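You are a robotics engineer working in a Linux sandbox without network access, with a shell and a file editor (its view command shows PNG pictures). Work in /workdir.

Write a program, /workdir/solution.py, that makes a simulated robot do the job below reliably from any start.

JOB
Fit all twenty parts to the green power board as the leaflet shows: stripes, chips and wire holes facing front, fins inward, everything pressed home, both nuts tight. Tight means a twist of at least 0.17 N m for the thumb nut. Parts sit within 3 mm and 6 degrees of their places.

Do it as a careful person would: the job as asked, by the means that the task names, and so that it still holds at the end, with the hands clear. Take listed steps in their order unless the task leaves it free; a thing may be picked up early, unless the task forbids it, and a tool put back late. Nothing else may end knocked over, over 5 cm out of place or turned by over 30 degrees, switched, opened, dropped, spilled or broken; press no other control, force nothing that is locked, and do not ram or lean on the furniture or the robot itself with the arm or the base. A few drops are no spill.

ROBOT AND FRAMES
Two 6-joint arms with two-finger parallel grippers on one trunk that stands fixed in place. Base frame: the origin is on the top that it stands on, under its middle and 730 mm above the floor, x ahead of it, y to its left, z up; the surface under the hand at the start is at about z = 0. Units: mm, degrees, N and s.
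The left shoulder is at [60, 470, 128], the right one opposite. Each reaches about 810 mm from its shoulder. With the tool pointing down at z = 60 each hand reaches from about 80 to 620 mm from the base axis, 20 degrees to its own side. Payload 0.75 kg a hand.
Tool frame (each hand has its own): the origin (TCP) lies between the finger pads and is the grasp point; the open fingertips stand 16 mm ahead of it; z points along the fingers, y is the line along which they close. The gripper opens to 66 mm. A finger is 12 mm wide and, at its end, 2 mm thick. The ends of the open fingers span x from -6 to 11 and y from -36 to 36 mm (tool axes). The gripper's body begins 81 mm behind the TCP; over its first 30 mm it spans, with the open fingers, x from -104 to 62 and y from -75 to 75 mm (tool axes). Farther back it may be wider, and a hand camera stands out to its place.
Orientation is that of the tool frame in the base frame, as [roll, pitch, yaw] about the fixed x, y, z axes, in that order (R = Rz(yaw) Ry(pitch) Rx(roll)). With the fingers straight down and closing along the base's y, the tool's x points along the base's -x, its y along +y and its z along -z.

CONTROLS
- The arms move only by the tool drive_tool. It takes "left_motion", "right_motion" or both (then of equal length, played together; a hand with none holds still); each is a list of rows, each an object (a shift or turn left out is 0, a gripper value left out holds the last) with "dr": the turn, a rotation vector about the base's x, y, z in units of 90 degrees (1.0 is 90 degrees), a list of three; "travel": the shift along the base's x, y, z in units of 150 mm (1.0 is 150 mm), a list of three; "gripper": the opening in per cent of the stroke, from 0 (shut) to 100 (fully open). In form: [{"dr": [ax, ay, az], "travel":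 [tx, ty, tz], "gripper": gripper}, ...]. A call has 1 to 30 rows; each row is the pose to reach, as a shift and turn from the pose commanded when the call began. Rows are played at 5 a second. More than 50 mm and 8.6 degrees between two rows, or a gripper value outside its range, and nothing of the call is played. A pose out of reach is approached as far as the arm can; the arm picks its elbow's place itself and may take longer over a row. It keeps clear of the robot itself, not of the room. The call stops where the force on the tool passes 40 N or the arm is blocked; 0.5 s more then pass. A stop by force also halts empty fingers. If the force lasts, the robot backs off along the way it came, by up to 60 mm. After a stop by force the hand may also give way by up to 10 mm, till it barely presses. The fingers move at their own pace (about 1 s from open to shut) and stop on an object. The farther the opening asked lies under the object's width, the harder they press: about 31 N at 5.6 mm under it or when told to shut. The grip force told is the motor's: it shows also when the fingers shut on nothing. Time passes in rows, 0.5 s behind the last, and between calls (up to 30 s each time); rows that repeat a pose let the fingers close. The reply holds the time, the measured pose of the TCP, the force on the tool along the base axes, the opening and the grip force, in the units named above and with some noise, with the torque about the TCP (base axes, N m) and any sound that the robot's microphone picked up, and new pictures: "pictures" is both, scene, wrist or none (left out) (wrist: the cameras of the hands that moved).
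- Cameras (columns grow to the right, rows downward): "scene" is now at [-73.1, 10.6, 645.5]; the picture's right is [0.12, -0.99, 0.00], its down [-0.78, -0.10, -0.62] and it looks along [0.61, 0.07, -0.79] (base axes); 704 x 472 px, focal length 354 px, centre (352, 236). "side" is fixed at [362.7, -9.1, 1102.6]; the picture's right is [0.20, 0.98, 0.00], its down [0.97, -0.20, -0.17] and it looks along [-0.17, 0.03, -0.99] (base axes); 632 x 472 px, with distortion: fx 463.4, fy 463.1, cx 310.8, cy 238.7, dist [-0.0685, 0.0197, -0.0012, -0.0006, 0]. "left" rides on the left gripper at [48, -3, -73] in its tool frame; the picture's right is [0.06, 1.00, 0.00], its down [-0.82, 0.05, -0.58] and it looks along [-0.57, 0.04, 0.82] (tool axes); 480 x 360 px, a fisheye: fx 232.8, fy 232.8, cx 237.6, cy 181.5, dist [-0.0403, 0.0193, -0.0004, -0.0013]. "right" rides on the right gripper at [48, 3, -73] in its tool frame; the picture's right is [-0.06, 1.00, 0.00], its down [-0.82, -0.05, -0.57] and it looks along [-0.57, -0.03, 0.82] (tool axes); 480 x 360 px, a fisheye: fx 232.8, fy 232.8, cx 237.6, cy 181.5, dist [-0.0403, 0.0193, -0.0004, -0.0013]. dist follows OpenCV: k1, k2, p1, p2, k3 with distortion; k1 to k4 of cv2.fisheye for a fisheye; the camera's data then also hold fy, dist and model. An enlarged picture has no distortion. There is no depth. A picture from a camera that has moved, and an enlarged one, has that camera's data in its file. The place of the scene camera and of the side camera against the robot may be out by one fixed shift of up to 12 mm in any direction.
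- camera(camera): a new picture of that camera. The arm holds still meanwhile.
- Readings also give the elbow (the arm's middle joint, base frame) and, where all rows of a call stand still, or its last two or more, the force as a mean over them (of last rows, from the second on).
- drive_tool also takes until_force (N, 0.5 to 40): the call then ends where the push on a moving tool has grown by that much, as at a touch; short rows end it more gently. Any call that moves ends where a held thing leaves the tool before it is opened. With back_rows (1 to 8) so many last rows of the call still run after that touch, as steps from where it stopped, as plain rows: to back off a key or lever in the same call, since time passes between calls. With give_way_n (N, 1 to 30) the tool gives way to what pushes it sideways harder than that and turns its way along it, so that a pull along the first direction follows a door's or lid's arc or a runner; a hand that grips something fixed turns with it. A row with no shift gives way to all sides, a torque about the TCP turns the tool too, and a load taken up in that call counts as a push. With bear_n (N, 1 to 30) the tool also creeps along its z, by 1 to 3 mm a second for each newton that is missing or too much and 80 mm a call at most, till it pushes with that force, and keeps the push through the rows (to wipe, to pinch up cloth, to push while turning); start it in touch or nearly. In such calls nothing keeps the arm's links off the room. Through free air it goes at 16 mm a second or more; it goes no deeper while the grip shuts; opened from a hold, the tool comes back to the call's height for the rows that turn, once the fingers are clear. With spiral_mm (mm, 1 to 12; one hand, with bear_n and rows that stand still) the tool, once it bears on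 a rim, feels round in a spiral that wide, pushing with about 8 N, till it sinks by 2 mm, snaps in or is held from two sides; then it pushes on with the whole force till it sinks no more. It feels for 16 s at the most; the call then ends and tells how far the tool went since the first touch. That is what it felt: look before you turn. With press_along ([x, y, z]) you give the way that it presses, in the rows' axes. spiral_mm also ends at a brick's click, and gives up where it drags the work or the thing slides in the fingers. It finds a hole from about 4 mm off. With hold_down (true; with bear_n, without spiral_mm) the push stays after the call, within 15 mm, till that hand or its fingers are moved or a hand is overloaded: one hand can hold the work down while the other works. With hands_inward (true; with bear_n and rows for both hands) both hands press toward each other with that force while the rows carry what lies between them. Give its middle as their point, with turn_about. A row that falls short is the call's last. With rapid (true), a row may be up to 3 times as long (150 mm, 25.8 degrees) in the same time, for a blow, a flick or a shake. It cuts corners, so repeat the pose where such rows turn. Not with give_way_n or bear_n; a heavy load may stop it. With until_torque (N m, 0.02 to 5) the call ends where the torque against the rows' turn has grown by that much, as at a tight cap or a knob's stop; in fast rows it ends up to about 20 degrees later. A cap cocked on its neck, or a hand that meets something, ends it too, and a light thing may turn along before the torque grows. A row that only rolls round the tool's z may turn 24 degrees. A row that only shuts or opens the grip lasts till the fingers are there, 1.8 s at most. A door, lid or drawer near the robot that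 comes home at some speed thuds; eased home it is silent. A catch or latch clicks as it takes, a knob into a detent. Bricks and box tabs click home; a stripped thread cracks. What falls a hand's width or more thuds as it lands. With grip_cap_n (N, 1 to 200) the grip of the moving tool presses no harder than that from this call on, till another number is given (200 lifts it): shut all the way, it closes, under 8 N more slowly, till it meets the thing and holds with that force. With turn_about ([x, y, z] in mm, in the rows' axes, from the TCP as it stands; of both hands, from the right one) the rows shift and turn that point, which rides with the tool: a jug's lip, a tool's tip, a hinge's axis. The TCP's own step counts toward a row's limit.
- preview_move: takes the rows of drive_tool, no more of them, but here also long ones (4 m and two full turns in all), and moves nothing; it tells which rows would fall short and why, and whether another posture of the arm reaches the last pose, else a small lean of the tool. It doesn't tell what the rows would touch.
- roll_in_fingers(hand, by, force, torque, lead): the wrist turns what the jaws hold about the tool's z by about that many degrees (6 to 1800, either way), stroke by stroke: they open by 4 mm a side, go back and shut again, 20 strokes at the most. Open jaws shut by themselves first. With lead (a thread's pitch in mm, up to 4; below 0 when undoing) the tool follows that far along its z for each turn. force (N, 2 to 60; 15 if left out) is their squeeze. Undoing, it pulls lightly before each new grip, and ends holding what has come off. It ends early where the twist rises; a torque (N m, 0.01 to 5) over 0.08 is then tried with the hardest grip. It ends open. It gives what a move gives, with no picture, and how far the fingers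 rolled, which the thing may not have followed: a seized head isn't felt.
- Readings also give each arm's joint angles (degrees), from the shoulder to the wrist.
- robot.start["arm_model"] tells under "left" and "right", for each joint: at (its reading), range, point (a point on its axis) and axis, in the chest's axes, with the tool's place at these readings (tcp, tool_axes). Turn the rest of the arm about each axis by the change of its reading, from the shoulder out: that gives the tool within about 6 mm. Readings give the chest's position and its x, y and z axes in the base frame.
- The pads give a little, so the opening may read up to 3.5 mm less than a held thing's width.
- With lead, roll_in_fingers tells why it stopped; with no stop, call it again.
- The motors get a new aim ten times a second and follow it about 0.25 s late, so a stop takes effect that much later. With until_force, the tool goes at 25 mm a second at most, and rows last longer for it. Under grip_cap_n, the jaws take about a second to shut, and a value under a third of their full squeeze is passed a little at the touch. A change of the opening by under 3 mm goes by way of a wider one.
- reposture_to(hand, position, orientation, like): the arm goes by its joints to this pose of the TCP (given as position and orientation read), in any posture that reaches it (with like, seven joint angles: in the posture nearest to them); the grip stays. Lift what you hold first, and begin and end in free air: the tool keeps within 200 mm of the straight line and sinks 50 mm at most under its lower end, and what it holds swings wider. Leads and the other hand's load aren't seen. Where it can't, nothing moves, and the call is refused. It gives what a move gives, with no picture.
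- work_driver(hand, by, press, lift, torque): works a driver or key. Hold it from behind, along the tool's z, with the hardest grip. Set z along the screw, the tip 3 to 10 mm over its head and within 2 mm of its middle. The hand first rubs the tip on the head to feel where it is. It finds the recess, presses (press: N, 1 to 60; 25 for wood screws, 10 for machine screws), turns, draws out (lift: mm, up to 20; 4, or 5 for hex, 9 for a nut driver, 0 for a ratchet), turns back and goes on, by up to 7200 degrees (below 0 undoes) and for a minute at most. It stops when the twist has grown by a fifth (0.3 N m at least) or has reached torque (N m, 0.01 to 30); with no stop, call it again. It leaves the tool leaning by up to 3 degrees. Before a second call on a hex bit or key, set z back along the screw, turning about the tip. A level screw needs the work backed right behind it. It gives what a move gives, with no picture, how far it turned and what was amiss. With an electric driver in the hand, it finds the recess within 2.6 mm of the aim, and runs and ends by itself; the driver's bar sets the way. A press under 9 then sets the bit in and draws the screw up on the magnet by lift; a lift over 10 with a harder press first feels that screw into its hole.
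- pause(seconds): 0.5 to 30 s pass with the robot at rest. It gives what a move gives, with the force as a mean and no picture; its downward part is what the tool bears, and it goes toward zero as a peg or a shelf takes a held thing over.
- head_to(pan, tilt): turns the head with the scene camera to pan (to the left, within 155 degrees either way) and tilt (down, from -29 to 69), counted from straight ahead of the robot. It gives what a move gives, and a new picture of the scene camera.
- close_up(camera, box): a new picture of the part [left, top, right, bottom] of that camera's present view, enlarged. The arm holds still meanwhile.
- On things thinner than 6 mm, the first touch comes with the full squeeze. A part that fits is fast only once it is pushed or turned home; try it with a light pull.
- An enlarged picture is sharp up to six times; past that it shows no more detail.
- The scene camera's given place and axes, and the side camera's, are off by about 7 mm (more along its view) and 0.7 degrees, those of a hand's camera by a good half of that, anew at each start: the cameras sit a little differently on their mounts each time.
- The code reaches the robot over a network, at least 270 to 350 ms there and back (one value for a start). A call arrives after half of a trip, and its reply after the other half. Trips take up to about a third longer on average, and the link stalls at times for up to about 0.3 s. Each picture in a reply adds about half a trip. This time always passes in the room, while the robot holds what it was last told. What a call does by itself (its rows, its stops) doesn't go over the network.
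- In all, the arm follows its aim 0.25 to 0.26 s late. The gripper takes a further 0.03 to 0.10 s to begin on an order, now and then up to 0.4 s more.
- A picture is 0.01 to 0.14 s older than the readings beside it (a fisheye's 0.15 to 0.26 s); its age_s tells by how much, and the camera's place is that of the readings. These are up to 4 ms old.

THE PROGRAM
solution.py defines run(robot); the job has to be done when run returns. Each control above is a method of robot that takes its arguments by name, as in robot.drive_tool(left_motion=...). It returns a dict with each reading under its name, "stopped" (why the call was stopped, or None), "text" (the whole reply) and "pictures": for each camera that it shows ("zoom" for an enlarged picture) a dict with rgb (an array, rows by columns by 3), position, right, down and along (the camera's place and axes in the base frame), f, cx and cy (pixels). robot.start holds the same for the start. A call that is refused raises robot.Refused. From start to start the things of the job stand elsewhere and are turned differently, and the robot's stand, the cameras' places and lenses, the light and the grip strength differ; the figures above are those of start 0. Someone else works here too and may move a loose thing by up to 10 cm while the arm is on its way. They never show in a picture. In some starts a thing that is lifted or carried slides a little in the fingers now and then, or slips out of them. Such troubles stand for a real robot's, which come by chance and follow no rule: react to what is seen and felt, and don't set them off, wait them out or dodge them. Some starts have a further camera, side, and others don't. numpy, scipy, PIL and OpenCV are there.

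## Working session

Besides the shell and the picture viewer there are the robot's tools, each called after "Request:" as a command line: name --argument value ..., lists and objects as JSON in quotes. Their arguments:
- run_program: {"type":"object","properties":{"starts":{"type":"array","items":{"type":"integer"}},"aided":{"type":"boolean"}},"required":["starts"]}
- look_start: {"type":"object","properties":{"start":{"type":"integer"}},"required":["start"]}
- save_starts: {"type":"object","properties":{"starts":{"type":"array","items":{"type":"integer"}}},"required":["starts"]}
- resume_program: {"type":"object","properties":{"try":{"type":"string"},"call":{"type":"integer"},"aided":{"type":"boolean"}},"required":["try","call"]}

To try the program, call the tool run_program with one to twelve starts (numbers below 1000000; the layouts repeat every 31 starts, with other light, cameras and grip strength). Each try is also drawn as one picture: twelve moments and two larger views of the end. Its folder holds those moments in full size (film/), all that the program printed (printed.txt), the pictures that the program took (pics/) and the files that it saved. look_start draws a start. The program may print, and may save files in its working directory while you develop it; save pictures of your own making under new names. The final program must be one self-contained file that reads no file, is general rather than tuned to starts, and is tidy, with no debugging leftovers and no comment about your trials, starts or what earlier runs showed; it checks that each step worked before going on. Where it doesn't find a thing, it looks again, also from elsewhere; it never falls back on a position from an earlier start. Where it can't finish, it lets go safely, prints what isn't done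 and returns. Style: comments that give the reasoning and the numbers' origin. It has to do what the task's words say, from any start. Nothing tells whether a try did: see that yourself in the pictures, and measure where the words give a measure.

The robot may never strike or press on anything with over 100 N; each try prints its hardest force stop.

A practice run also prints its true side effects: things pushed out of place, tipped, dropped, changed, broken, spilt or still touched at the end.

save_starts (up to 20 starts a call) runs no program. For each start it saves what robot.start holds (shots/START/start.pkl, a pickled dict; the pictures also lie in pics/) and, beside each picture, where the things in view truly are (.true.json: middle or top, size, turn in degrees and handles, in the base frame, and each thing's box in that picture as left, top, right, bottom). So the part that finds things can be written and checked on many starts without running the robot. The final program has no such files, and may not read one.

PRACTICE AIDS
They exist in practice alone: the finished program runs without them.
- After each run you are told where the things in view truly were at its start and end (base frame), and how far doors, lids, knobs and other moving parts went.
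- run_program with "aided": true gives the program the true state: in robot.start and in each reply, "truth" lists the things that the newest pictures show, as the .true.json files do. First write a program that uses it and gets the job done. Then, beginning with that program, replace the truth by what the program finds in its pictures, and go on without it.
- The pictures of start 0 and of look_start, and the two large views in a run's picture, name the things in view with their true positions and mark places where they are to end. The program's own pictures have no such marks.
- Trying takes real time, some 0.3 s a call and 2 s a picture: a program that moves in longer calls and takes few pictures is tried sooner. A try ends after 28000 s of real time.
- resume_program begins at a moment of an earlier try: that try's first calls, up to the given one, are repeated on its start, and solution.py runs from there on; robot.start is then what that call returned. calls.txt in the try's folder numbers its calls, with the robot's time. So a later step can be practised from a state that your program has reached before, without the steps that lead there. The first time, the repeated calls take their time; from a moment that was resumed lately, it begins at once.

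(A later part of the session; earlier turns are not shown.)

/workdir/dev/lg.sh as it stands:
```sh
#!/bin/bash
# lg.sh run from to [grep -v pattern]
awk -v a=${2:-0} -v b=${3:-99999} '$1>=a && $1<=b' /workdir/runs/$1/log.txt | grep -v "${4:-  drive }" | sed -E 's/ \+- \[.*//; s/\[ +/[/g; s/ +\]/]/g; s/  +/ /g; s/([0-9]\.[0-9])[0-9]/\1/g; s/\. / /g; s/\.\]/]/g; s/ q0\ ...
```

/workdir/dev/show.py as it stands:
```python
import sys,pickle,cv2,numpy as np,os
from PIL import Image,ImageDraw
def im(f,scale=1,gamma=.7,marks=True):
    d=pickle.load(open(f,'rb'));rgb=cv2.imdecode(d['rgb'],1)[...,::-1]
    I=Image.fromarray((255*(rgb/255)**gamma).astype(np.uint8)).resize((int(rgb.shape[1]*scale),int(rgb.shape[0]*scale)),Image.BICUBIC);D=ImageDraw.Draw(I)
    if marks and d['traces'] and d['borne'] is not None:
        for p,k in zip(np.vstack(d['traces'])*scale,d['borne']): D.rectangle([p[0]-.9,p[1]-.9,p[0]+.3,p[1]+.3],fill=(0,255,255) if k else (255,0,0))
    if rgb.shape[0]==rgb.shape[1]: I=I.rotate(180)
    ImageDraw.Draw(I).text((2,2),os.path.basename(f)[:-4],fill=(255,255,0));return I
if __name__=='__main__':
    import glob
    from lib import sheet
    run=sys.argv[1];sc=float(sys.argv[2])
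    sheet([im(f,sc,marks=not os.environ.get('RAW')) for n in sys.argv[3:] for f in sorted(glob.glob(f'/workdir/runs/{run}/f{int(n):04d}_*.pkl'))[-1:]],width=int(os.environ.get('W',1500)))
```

```bash
cd /workdir && for s in 1 3 5 7; do echo == $s; dev/lg.sh 013_start$s $([ $s = 1 ] && echo 90 || echo 0) 999 '  drive \| miss \|fit \|sag' | grep -v 'hold\|board' | W=110 cut -c1-110; done; grep -h 'sound\|click\|thud' runs/013_*/log.txt | cut -c1-200
```

```text
== 1
93 138s RESULT small transformer q.8 [-0.5 -0.4 -0.1 -0.3 0.3 -1.3]
93 138s GRIP terminal block (0, 0, np.float64(6.0), 83)
105 158s shut [0.0 0 1.1 -0 0.1 0] width 24 22.8
132 193s enter [1.3 2.4 10.9 0.6 -0.0 -0.0] lag 3.3 [2.7 4.6 0.2]
133 194s enter [2.1 1.2 8.5 0.5 -0.2 0.0] lag 3.9 [1.8 3.1 -0.5]
134 195s enter [2.0 0.0 7.9 0.4 -0.2 0.0] lag 6.3 [4.3 7.1 5.3]
135 196s enter [1.8 -0.0 7.9 0.5 -0.3 0.0] lag 7.0 [5.5 7.4 4.9]
136 198s enter [1.6 -0.2 7.9 0.5 -0.4 -0.0] lag 7.0 [5.6 8 6]
138 201s enter [-0.2 -1.2 7.2 0.0 -0.5 -0.4] lag 6.3 [4.1 6.6 1]
139 202s enter [-0.2 -1.2 7.3 0.0 -0.5 -0.4] lag 7.1 [3.5 2 0]
141 206s enter [-3.9 0.1 7.8 -0.0 0.0 0.2] lag 7.6 [-2.5 -4.2 -0.1]
143 210s enter [-1.5 1.0 8.3 0.1 0.0 0.2] lag 8.1 [-3.7 -6.6 -2.1]
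145 214s enter [-0.3 -0.4 8.1 0.0 0.1 0.3] lag 7.9 [-5.8 -7.1 -1.3]
147 218s enter [-0.2 -0.5 7.9 0.0 0.2 -0.0] lag 7.7 [-4.2 -7.1 -1.8]
149 222s enter [-0.1 -0.6 9.0 0.1 -0.0 0.2] lag 8.8 [-3.8 -6.8 -0.9]
151 226s enter [1.2 1.3 10.7 0.4 -0.2 0.2] lag 10.5 [-4.6 -8.3 -0.3]
153 229s enter [1.3 -1.6 10.9 0.2 -0.2 -0.3] lag 10.8 [-4.5 -8.9 -1.3]
153 229s NOT ENTERED
== 3
16 24s GRIP ring choke (90, 8, np.float64(27.2), 54)
26 38s shut [-0.0 -0 1.5 0 0.0 0] width 18 17.5
39 58s enter [0.6 1.0 7.2 0.2 -0.2 -0.1] lag 3.0 [10.3 9.9 0]
40 59s enter [-0.3 0.1 2.4 0.0 -0.0 -0.1] lag 1.2 [10.7 10.4 -0.2]
41 60s seat [-0.3 0.0 0.1 0.1 -0.1 -0.1] lag 0.2 [12.1 11.1 0.2]
42 62s pressed [-0.5 -1.0 -0.0 -1.2 -1.4 0.7] [10.0 16.7 8.6]
44 62s seen [-0.2 -0.6 0.4 0.9 -1.9 0.7]
45 66s eased [-0.2 -0.8 2.4 0.9 -1.9 0.8] [-3.7 -4.7 -4.5]
46 68s pulled [0.4 0.1 5.1 1.5 -1.6 0.3] [0.7 -2.1 -4.0]
47 69s seat [0.3 3.2 7.6 2.1 -1.7 0.3] lag 7.5 [-2.7 -3.5 -2.6]
48 71s pressed [3.2 -2.9 5.7 0.2 -2.8 0.7] [4.0 5.3 10.9]
49 73s eased [3.2 -2.7 9.2 0.2 -2.8 0.8] [-3.7 -4.8 -3.9]
53 76s RESULT ring choke q.1 [0.6 -1.0 -3.8 -1.6 -0.8 -0.5]
53 76s GRIP large transformer (90, 22, np.float64(21.0), 52)
64 94s shut [1.2 0 0.4 0 0.0 0] width 41.5 41.0
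79 114s enter [0.1 0.1 4.7 0.1 -0.0 -0.0] lag 0.0 [10.7 12.9 -1.7]
80 115s enter [0.1 0.2 3.1 0.2 -0.0 -0.1] lag 1.4 [10.5 12.7 -2.5]
81 116s enter [0.1 0.4 1.2 0.3 -0.1 -0.2] lag 2.5 [10.3 12.4 -2.2]
82 117s seat [-0.1 0.5 0.4 0.3 -0.1 -0.1] lag 0.5 [10.2 11 -1.9]
83 119s pressed [0.2 -4.4 1.1 -2.1 -2.7 0.9] [3.8 14.2 8.6]
85 119s seen [0.2 -3.6 1.0 1.6 -1.2 0.3]
86 124s eased [0.2 -4.1 2.2 1.6 -1.3 0.2] [0.1 -1.2 -5.6]
87 126s pulled [-0.5 -0.4 6.4 3.0 -0.3 -0.0] [-0.8 -5.1 -7.1]
88 126s seat [-0.8 7.5 15.1 4.3 -0.9 -0.0] lag 13.6 [-3.5 -4.2 -7.5]
89 129s pressed [6.4 -10.0 6.2 -0.3 -3.3 0.6] [3.1 3.5 5.0]
90 131s eased [5.7 -9.4 8.5 -0.2 -3.1 0.7] [0.8 0.7 -4]
94 134s RESULT large transformer q.4 [1.4 -1.5 5.4 0.3 4.5 -0.8]
94 134s GRIP red card (90, 0, np.float64(26.0), 70)
106 157s shut [-0.6 -0 1.2 -0 0.0 0] width 1.7 0.8
124 184s enter [0.0 0.4 9.2 0.1 0.0 0.1] lag 2.8 [0.2 1.4 2.8]
125 186s enter [0.1 0.4 7.2 0.2 0.0 0.1] lag 3.8 [0.6 2.4 2.9]
126 187s enter [-0.0 -0.0 4.8 0.0 0.0 -0.2] lag 4.4 [-0.5 -0.4 3.9]
127 188s seat [0.3 0.4 3.7 0.1 -0.0 -0.1] lag 3.7 [0.4 -0.1 8.8]
128 189s seat [0.5 0.7 0.9 0.2 -0.1 -0.1] lag 4.7 [0.3 1.2 10.9]
129 191s pressed [-0.0 0.4 -1.7 -0.0 -0.7 0.2] [-2.8 0.9 20.5]
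131 191s seen [0.4 0.5 -0.5 -0.0 -0.5 0.1]
132 195s eased [0.2 0.3 0.0 -0.1 -0.5 0.2] [2.8 4.8 2.6]
133 197s pulled [0.2 0.3 0.4 0.0 -0.2 0.1] [-0.8 -3.7 -7.9]
134 199s pressed [0.3 0.4 0.2 -0.1 -0.8 0.4] [1.3 5.3 5.7]
135 201s eased [0.3 0.4 0.3 -0.1 -0.9 0.5] [-1.4 -2.8 -5.2]
139 204s RESULT red card q.9 [-0.3 0.2 -0.6 -0.2 -0.3 0.8]
139 204s GRIP blue card (90, 0, np.float64(20.1), 63)
154 224s shut [-0.2 -0 -0.2 0 0.2 0] width 1.7 0.8
170 245s enter [0.3 -0.1 8.8 -0.1 0.0 0.0] lag 2.8 [1.2 0.8 2.7]
171 246s enter [0.5 0.4 5.4 0.0 0.0 -0.0] lag 2.4 [3.2 4.5 6]
172 247s seat [0.6 0.6 3.1 0.1 -0.0 -0.1] lag 2.7 [3.2 4.3 9.6]
173 248s seat [0.6 0.6 -0.0 0.2 -0.1 -0.0] lag 2.6 [2.5 6.4 9.1]
174 250s pressed [0.5 0.5 -0.9 0.1 -0.9 0.3] [1.3 6.8 20.2]
176 250s seen [0.3 0.5 -0.2 0.2 -1.0 0.2]
177 254s eased [0.1 0.2 0.2 0.2 -0.9 0.3] [1.8 3.7 -0.5]
178 256s pulled [0.1 0.2 0.8 0.4 -0.7 0.1] [2.8 2.5 -1.4]
179 258s pressed [0.2 0.2 0.3 0.1 -1.2 0.3] [0.8 3.5 5.2]
180 260s eased [0.2 0.1 0.4 0.1 -1.2 0.3] [1.9 3.8 -0.3]
184 263s RESULT blue card q.8 [-0.1 0.0 -0.8 -0.4 -1.0 0.3]
== 5
17 22s GRIP right film capacitor (0, 0, np.float64(9.0), 89)
27 36s shut [-0.2 0 1.2 -0 -0.0 -0] width 32 30.7
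43 57s enter [0.6 -0.5 5.3 0.1 0.0 0.0] lag 3.0 [0.2 -0.1 0.8]
44 58s enter [1.1 -1.1 4.5 -0.1 -0.0 0.0] lag 5.2 [1.7 -1.1 5.1]
45 59s enter [0.6 -0.6 2.0 -0.1 -0.1 0] lag 4.5 [1.4 -1.3 1.9]
46 60s seat [0.4 -0.7 1.5 -0.2 -0.1 -0] lag 1.5 [1.4 -1.2 3.4]
47 61s seat [0.5 -0.4 0 -0.3 -0.2 -0.0] lag 1.5 [0.5 -1.7 2.7]
48 63s pressed [0.2 -0.5 -0.8 -0.3 -0.4 -0.2] [3.5 -5.8 22.4]
50 63s seen [0.3 -0.2 -0.2 -0.1 -1.4 -0.0]
51 66s eased [-0.2 0.5 -0.0 0.0 -1.2 0.0] [-1 1 -2.5]
52 68s pulled [0.7 -0.3 1.9 -0.1 -1.2 0.0] [-1.8 2.3 -3.8]
53 70s seat [0.7 -0.3 2.1 -0.1 -1.2 0.0] lag 2.1 [-1 0.4 -2.5]
54 71s seat [0.7 -0.2 2.2 -0.3 -1.0 0.0] lag 4.4 [-2.5 3.3 -1.1]
55 73s pressed [-0.1 0.6 -0.0 -0.0 -0.8 0.0] [1.6 -2.6 6.8]
56 74s eased [-0.5 0.7 0.5 -0.0 -0.7 0.0] [-1.9 3 -3.6]
60 77s RESULT right film capacitor q.9 [-0.4 0.6 -0.6 -0.1 -0.2 0.0]
61 77s GRIP left film capacitor (0, 0, np.float64(9.0), 102)
72 95s shut [0.0 -0 0.6 0 0.2 -0] width 32 30.7
89 117s enter [0.4 0.3 6.3 0.2 0.1 -0.1] lag 2.2 [-3.9 3.5 0.4]
90 118s enter [1.5 -1.2 5.2 0.0 -0.0 -0.1] lag 4.1 [-2.8 2.7 4.3]
91 119s enter [0.9 -0.7 4.0 0.0 -0.0 -0.1] lag 5.8 [-3 2 8.6]
92 120s enter [0.7 -0.5 0.6 -0.0 -0.0 0.1] lag 3.6 [-0.4 1.8 4.8]
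93 122s pressed [0.6 -0.2 -0.7 -0.0 -0.3 0.2] [3.5 -3.1 21.0]
95 122s seen [0.4 -0.5 -0.6 -0.0 -0.3 0.1]
96 125s eased [0.5 -0.5 -0.3 -0.0 -0.3 0.1] [-1 1.1 0.3]
97 127s pulled [0.5 -0.5 0.5 -0.0 -0.2 0.0] [-4.6 5.4 -3.5]
98 129s pressed [0.4 0.0 -0.3 0.1 -0.4 0.0] [0.8 -1.3 3.1]
99 131s eased [0.5 -0.0 -0.3 0.1 -0.4 0.0] [-2 2 -1.6]
103 134s RESULT left film capacitor q.9 [0.2 0.1 -0.7 0.1 -0.1 0.0]
104 134s GRIP striped capacitor 1 (270, 0, np.float64(24.0), 83)
115 153s shut [0.0 -0 0.8 0 0.1 -0] width 30 28.4
141 184s enter [-0.6 -0.8 4.7 -0.3 0.0 -0.1] lag 1.9 [3.9 -9.4 5.5]
142 185s enter [-0.7 -0.7 4.7 -0.3 0.0 -0.1] lag 4.9 [1.9 -5.3 3.9]
143 186s enter [-0.5 -0.7 3.6 -0.4 0.0 -0.1] lag 6.0 [3.3 -8.2 6.2]
144 187s enter [-0.4 -0.6 3.5 -0.4 -0.0 -0.1] lag 6.8 [4 -7.7 7.8]
145 188s enter [-0.4 -0.6 3.5 -0.4 -0.0 -0.0] lag 7.0 [2 -6.6 3.6]
147 192s enter [-0.4 -0.4 3.4 -0.4 -0.1 0.0] lag 6.9 [-0.1 -5.4 3.2]
148 193s enter [-0.5 -0.4 3.4 -0.4 -0.0 0.0] lag 7.0 [0.3 -4.2 2.9]
149 194s enter [-0.6 0.8 3.5 -0.1 -0.0 0.1] lag 7.1 [-3.6 2.2 -2.8]
151 198s enter [-0.6 1 3.3 0.4 0.0 -0.0] lag 7.0 [1.1 -6.6 4]
152 199s enter [-0.6 1 3.3 0.4 0.0 -0.0] lag 7.0 [-3 0 2.4]
154 203s enter [-0.5 0.8 2.8 0.7 0.3 0.1] lag 6.4 [-1.5 -4.7 6.9]
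155 204s enter [0.1 0.9 1.5 0.5 0.2 -0.0] lag 5.8 [0.3 -4.8 9]
156 205s seat [0.2 0.9 1.4 0.5 0.2 -0.0] lag 1.5 [-0.8 -3.8 8.2]
157 206s seat [0.2 1 0.7 0.4 0.1 0.0] lag 2.3 [-1.4 -1.1 8.8]
158 208s pressed [0.5 0.3 -0.0 -0.0 -0.0 0.0] [-0.4 -4.9 19.8]
160 208s seen [0.5 0.2 0.4 -0.4 0.0 -0.1]
161 211s eased [0.5 0.1 0.5 -0.5 0.0 -0.2] [-0.9 3.6 -4.5]
162 213s pulled [0.6 0.1 0.6 -0.5 0.0 -0.1] [-0.7 3.1 -8.8]
163 215s pressed [0.5 0.1 0.5 -0.5 0.0 -0.2] [3.8 -6.4 9.5]
164 217s eased [0.5 0.1 0.6 -0.5 0.0 -0.2] [-2 3.5 -5.6]
168 220s RESULT striped capacitor 1 q.7 [0.1 0.8 0.2 0.2 0.4 -0.8]
169 220s GRIP striped capacitor 2 (270, 0, np.float64(19.0), 93)
181 243s shut [-0.3 -0 0.8 0 -0.0 0] width 30 28.4
205 276s enter [0.2 -2.7 6.7 -0.4 -0.0 0.0] lag 3.0 [-0.3 4.6 2.4]
206 276s enter [0.4 -3.3 4.8 -0.7 -0.1 -0.1] lag 4.1 [2.7 0.8 6.3]
207 278s enter [0.3 -3.3 3.7 -0.8 -0.2 -0.1] lag 5.9 [3.3 -1.5 8.4]
208 279s enter [0.4 -3.2 2.9 -1.1 -0.4 -0.1] lag 6.2 [5.5 -6.1 9.5]
209 280s enter [0.5 -3.2 2.8 -1.2 -0.5 -0.1] lag 7.0 [4.1 -5.6 5.5]
210 281s enter [0.4 -3.2 2.8 -1.3 -0.5 -0.2] lag 7.0 [8.3 -12.6 6.9]
211 282s enter [0.3 -2.0 2.8 -1.1 -0.4 -0.1] lag 6.9 [6.2 -11.2 6]
212 283s enter [0.1 0.3 2.6 -0.6 -0.3 -0.1] lag 6.9 [4.8 -6.2 1.5]
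213 284s enter [0 0.5 2.6 -0.6 -0.3 -0.1] lag 7.0 [4.3 -6.3 2.9]
214 285s enter [-0 0.7 2.6 -0.5 -0.3 -0.1] lag 7.0 [4.1 -6.5 2.7]
216 288s enter [-0.3 3.3 2.7 0.6 0.1 0.0] lag 7.1 [1.3 -1.6 2.5]
218 292s enter [-0.5 3.1 2.7 0.8 0.2 0.3] lag 7.1 [0.1 2 3.5]
220 296s enter [-0.1 2.3 2.6 0.8 0.3 0.2] lag 7.0 [1.3 2.2 6.3]
221 297s enter [-0.1 2.2 2.6 0.8 0.3 0.2] lag 7.0 [0 5.3 7.1]
221 297s NOT ENTERED
== 7
16 24s GRIP fan (0, 0, np.float64(6.7), 89)
26 41s shut [-0.0 -0 0.1 -0 0.1 0] width 15 13.6
41 62s enter [-0.3 0.6 17.7 -0.0 0.1 0.0] lag 0.6 [1.2 -1.2 3.6]
42 63s enter [0.3 0.6 13.4 0.0 0.2 0.1] lag 0.0 [0.4 0.1 1.9]
43 64s seat [0.7 0.0 8.7 -0.1 0.0 0.0] lag 0.3 [0.5 -0.6 3.4]
44 65s seat [0.3 0.1 3.7 -0.1 0.0 0.0] lag 0.3 [0.4 -0.9 3.2]
45 66s seat [0.7 -0.0 0.3 -0.1 0.0 0.0] lag 0.6 [1.1 -0.3 9.4]
46 68s pressed [1.0 -0.1 0.3 -0.2 -0.2 0.0] [3.9 -3.1 23.3]
48 68s seen [0.1 -0.1 0.3 0.0 0.4 0.1]
49 72s eased [-0.2 0.0 0.3 0.1 0.5 0.1] [-2.9 2.5 -1.5]
50 74s pulled [0.0 -0.4 1.1 0.0 0.4 0.1] [-1.7 1.4 -3.3]
51 76s seat [0.0 -0.7 1.5 0.0 0.4 0.1] lag 1.6 [-2.5 0.9 -3.5]
52 77s seat [-0.0 -0.7 1.7 0.0 0.4 0.1] lag 3.3 [1 -1.3 1]
53 78s seat [-0.0 -0.8 0.8 -0.0 0.3 0.0] lag 4.2 [2.9 -3.4 2.2]
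54 80s pressed [0.5 -1 0.3 -0.4 -0.2 0.0] [3.8 -4.0 14.1]
55 82s eased [0.0 -0.6 0.4 -0.4 -0.1 0.0] [-2.3 2.9 -1.7]
59 85s RESULT fan q.9 [-0.3 -0.3 0.1 0.1 0.6 -0.0]
60 85s GRIP rear heat sink (270, 0, np.float64(8.9), 70)
71 104s shut [0.1 0 0.7 -0 0.2 0] width 24 23.4
97 137s enter [-0.9 0.3 5.3 0.1 0.1 0.0] lag 2.5 [3.6 -3.1 1.6]
98 138s enter [-0.9 -0.0 4.0 0.0 0.1 -0.0] lag 4.2 [3 -3.4 1.9]
99 139s enter [-0.4 -0.4 3.3 -0 -0.0 -0.0] lag 6.3 [1.1 -1.6 2.4]
100 140s enter [-0.4 -0.1 1.8 -0.1 -0.0 -0.0] lag 5.5 [2.1 -2.2 1.4]
101 142s seat [-0.3 -0.2 1.3 -0.1 -0.0 -0.0] lag 1.4 [1.8 -2.4 1.3]
102 143s seat [-0.1 -0.5 0.8 -0.1 -0.0 -0.0] lag 2.2 [0.6 -2.8 6]
103 145s pressed [0.0 -0.8 0.4 -0.4 -0.0 0.1] [3.7 -2.5 20.1]
105 145s seen [-0.3 -0.3 0.4 0.2 0.6 0]
106 149s eased [-0.6 -0.6 1.2 0.1 0.8 0.1] [-5.2 6.8 -3.7]
107 151s pulled [-0.3 -0.4 2.5 0.2 0.6 -0.1] [-3.0 3.8 -5.1]
108 152s seat [-0.3 -0.3 2.6 0.3 0.5 -0.1] lag 2.6 [3.3 -4.2 2.9]
109 153s seat [-0.1 -0.4 1.6 0.2 0.5 -0.1] lag 4.3 [2.7 -4.6 3.1]
110 155s pressed [-0.0 -0.4 0.1 -0.2 0.3 -0.0] [4.4 -3.6 13.3]
111 157s eased [-0.7 -0.3 1.8 -0.1 0.5 0.0] [-4.1 5.9 -3.5]
115 161s RESULT rear heat sink q.9 [-0.8 0.3 0.3 0.5 1.2 0.2]
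115 161s GRIP front heat sink (90, 0, np.float64(8.9), 79)
127 184s shut [0.1 0 1.1 0 -0.0 0] width 24 23.4
149 216s enter [-0.1 -0.1 5.1 -0.2 0.0 0.2] lag 2.1 [3.1 -4.4 1.1]
150 218s enter [-0.3 0.2 3.8 -0.0 0.1 0.2] lag 3.8 [3.6 -2.3 1.1]
151 219s enter [-0.5 -0.0 2.1 0.0 0.2 0.2] lag 5.1 [3.1 -3.4 0.6]
152 220s seat [-0.3 -0.0 0.8 0.0 0.2 0.2] lag 0.8 [1.1 -1.8 3.9]
153 222s pressed [0 0.0 0.4 0.3 0.1 0.1] [5.2 -6.0 19.6]
155 222s seen [-0.2 0.2 0.0 -0.2 0.8 0.1]
156 226s eased [-0.3 0.7 0.8 -0.1 0.8 0] [-4.3 5.9 -4.1]
157 228s pulled [-0.9 0.9 3.5 -0.1 0.7 -0.0] [-2.0 3.5 -3.9]
158 229s seat [-0.9 0.9 3.6 -0.1 0.7 -0.0] lag 3.6 [0.8 -1.5 2.3]
159 230s seat [-1.0 1.1 1.9 0.2 0.5 0.0] lag 5.6 [1.4 -1.2 1.8]
160 232s pressed [-1.2 0.8 -0.1 0.4 0.6 0.0] [1.7 -2.6 14.8]
161 234s eased [-0.4 1.1 0.0 0.5 0.4 -0.0] [-3.6 5.5 -2.6]
165 238s RESULT front heat sink q.9 [-0.5 0.0 -0.1 -0.4 0.8 -0.2]
165 238s GRIP clamp bar (270, 0, np.float64(3.0), 72)
176 256s shut [-0.4 0 0.5 0 -0.1 0] width 40 38.8
195 280s enter [-0.2 -0.4 19.8 0.1 0.0 0.0] lag 1.2 [2.5 -4.3 2.1]
196 282s enter [-0.3 -0.3 16.7 0.0 -0.0 0.0] lag 1.2 [1.7 -3.2 2.8]
197 283s seat [0.3 -0.5 14.4 -0.1 -0.1 0.0] lag 2.7 [1.7 -2.7 2.8]
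198 284s seat [0.3 -0.3 9.9 -0.3 -0.2 0.0] lag 3.2 [1.3 -2.6 2.3]
199 285s seat [0.4 -0.4 6.7 -0.3 -0.2 0.0] lag 4.9 [0.6 -1.5 3.1]
200 287s pressed [-1.3 1.4 -1.5 -0 0.2 -0.0] [3.1 -3.7 9.5]
202 287s seen [-0.9 0.8 -0.4 -0.0 0.1 0]
203 290s eased [-0.9 0.8 -0.4 -0.0 0.1 0] [4.9 -5.7 2.2]
204 292s pulled [-0.9 0.6 0.6 -0.0 0.1 -0] [-2.2 2.3 -4.0]
205 294s pressed [-1.0 0.7 -0.3 -0.1 0.0 0] [3.0 -4.1 2.8]
206 295s eased [-1.0 0.7 -0.2 -0.1 0.0 0] [-0.3 0.4 -0.9]
210 298s RESULT clamp bar q.9 [-1 0.8 -0.6 0.0 -0.2 -0.0]
210 298s GRIP right thumb nut (315, 0, np.float64(7.0), 61)
222 317s shut [0.9 0 1.2 0 0.3 -0] width 23 21.7
```

```bash
cd /workdir && dev/lg.sh 013_start1 105 131 | cut -c1-100; dev/lg.sh 013_start5 183 204 | cut -c1-100; python dev/show.py 013_start1 0.8 112 116 117 154; cp tmp/m.png tmp/m1.png
```

```text
105 158s shut [0.0 0 1.1 -0 0.1 0] width 24 22.8
109 168s sag [0.0 0.9 0.3 -0.3 -0.1 0.2] miss [0.6 1.3 4.5 0.4 -0.2 0.0]
110 168s fit bearings q.9 469 [1.4 -0.5 -1.1 0.1 -0.4 0.5] [1.4 -0.5 -1.1 0.1 -0.4 0.5]
111 168s fit part q.8 369 [0.4 -0.0 0.6 0.1 0.0 -0.4] 
111 168s hold [0.3 -0.0 -0.5 0.1 -0.1 -0.4]
111 168s miss [-0.7 2.0 37.0 0.1 0.2 -0.1]
112 171s miss [-0.5 1.7 26.1 0.7 -0.0 0.0]
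113 172s miss [0.6 0.8 21.5 0.3 -0.2 0.0]
114 173s miss [0.4 0.2 16.2 0.3 -0.2 0.1]
115 174s miss [0.3 -0.2 13.7 0.1 -0.1 -0.2]
116 174s fit bearings q.9 456 [0.9 0.1 0.0 -0.0 0.1 0.0] [0.9 0.1 0.0 -0.0 0.1 0.0]
117 174s fit part q.9 399 [-0.1 -0.0 0.4 -0.0 0.3 0.0] 
117 174s hold [0.2 -0.0 -0.0 0.0 0.2 -0.3]
117 174s miss [-0.5 -0.4 13.1 0.2 0.1 -0.3]
118 177s miss [-1.3 -1.2 9.0 -0.2 0.4 -0.3]
119 178s miss [-0.8 -1.1 8.7 -0.2 0.3 -0.0]
120 179s miss [0.4 -1.4 8.9 -0.3 0.1 -0.0]
121 180s miss [1.0 0.1 10.9 -0.0 -0.0 0.0]
122 181s miss [0.9 0.4 11.0 -0.0 -0.0 0.0]
123 183s miss [0.4 0.8 10.9 -0.0 -0.0 0.0]
124 184s miss [0.1 0.7 10.6 -0.1 -0.0 0.0]
125 185s miss [-0.7 -0.4 8.4 -0.2 0.1 0.1]
126 186s miss [-0.7 -0.7 6.7 -0.1 0.0 0.0]
127 187s miss [-0.9 -1.4 8.6 -0.4 0.2 -0.2]
128 188s miss [-1.1 -1.6 9.2 -0.4 0.3 -0.2]
129 189s miss [-1.8 -0.9 9.5 -0.3 0.4 0.2]
130 191s miss [-0.8 0.9 10.3 0.0 0.2 0.0]
186 257s sag [-0.0 0.8 0.6 0.1 -0.3 -0.3] miss [0.0 -0.4 0.5 0 -0.2 -0.1]
187 257s fit bearings q.8 764 [0.7 0.8 -0.0 -0.0 -0.1 -0.1] [0.7 0.8 -0.0 -0.0 -0.1 -0.1]
188 257s fit part q.7 410 [0.0 -0.1 0.3 -0.1 -0.1 0.3] 
188 257s hold [0.3 -0.1 -0.5 -0.1 -0.0 0.3]
188 257s miss [-1.2 -1.1 29.2 -0.3 -0.0 -0.3]
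189 260s miss [-0.0 -2.9 24.9 -0.9 -0.4 -0.1]
190 261s miss [0.2 -0.3 15.6 -0.4 -0.1 -0.0]
191 262s miss [-0.0 -0.1 13.1 -0.4 -0.1 0.0]
192 263s miss [-0.1 0.2 11.1 -0.2 -0.0 0.0]
193 263s fit bearings q.8 802 [0.3 -0.2 0.1 0.0 0.0 0.0] [0.3 -0.2 0.1 0.0 0.0 0.0]
194 263s fit part q.7 365 [0.1 -0.0 -0.2 0.1 0.0 0.1] 
194 263s hold [0.4 -0.1 -0.7 0.0 -0.0 0.4]
194 263s miss [-0.5 0.6 11.1 -0.2 0.1 -0.1]
195 265s miss [0.3 1.9 7.7 0.2 0.1 -0.2]
196 266s miss [0.0 1.9 7.1 0.3 0.1 0.2]
197 267s miss [0.1 1.6 6.6 0.3 0.1 0.2]
198 268s miss [0.2 1.5 6.6 0.3 0.1 0.2]
199 269s miss [0.2 1.4 6.5 0.3 0.1 -0.1]
200 270s miss [0.0 1.2 6.4 0.3 0.1 -0.1]
201 271s miss [0.0 1.0 6.5 0.3 0.1 -0.1]
202 272s miss [0.1 0.7 6.5 0.2 0.1 -0.1]
203 274s miss [0.2 0.7 6.5 0.3 -0.1 0.5]
204 274s miss [0.2 -0.0 6.7 0.1 -0 0.2]
```

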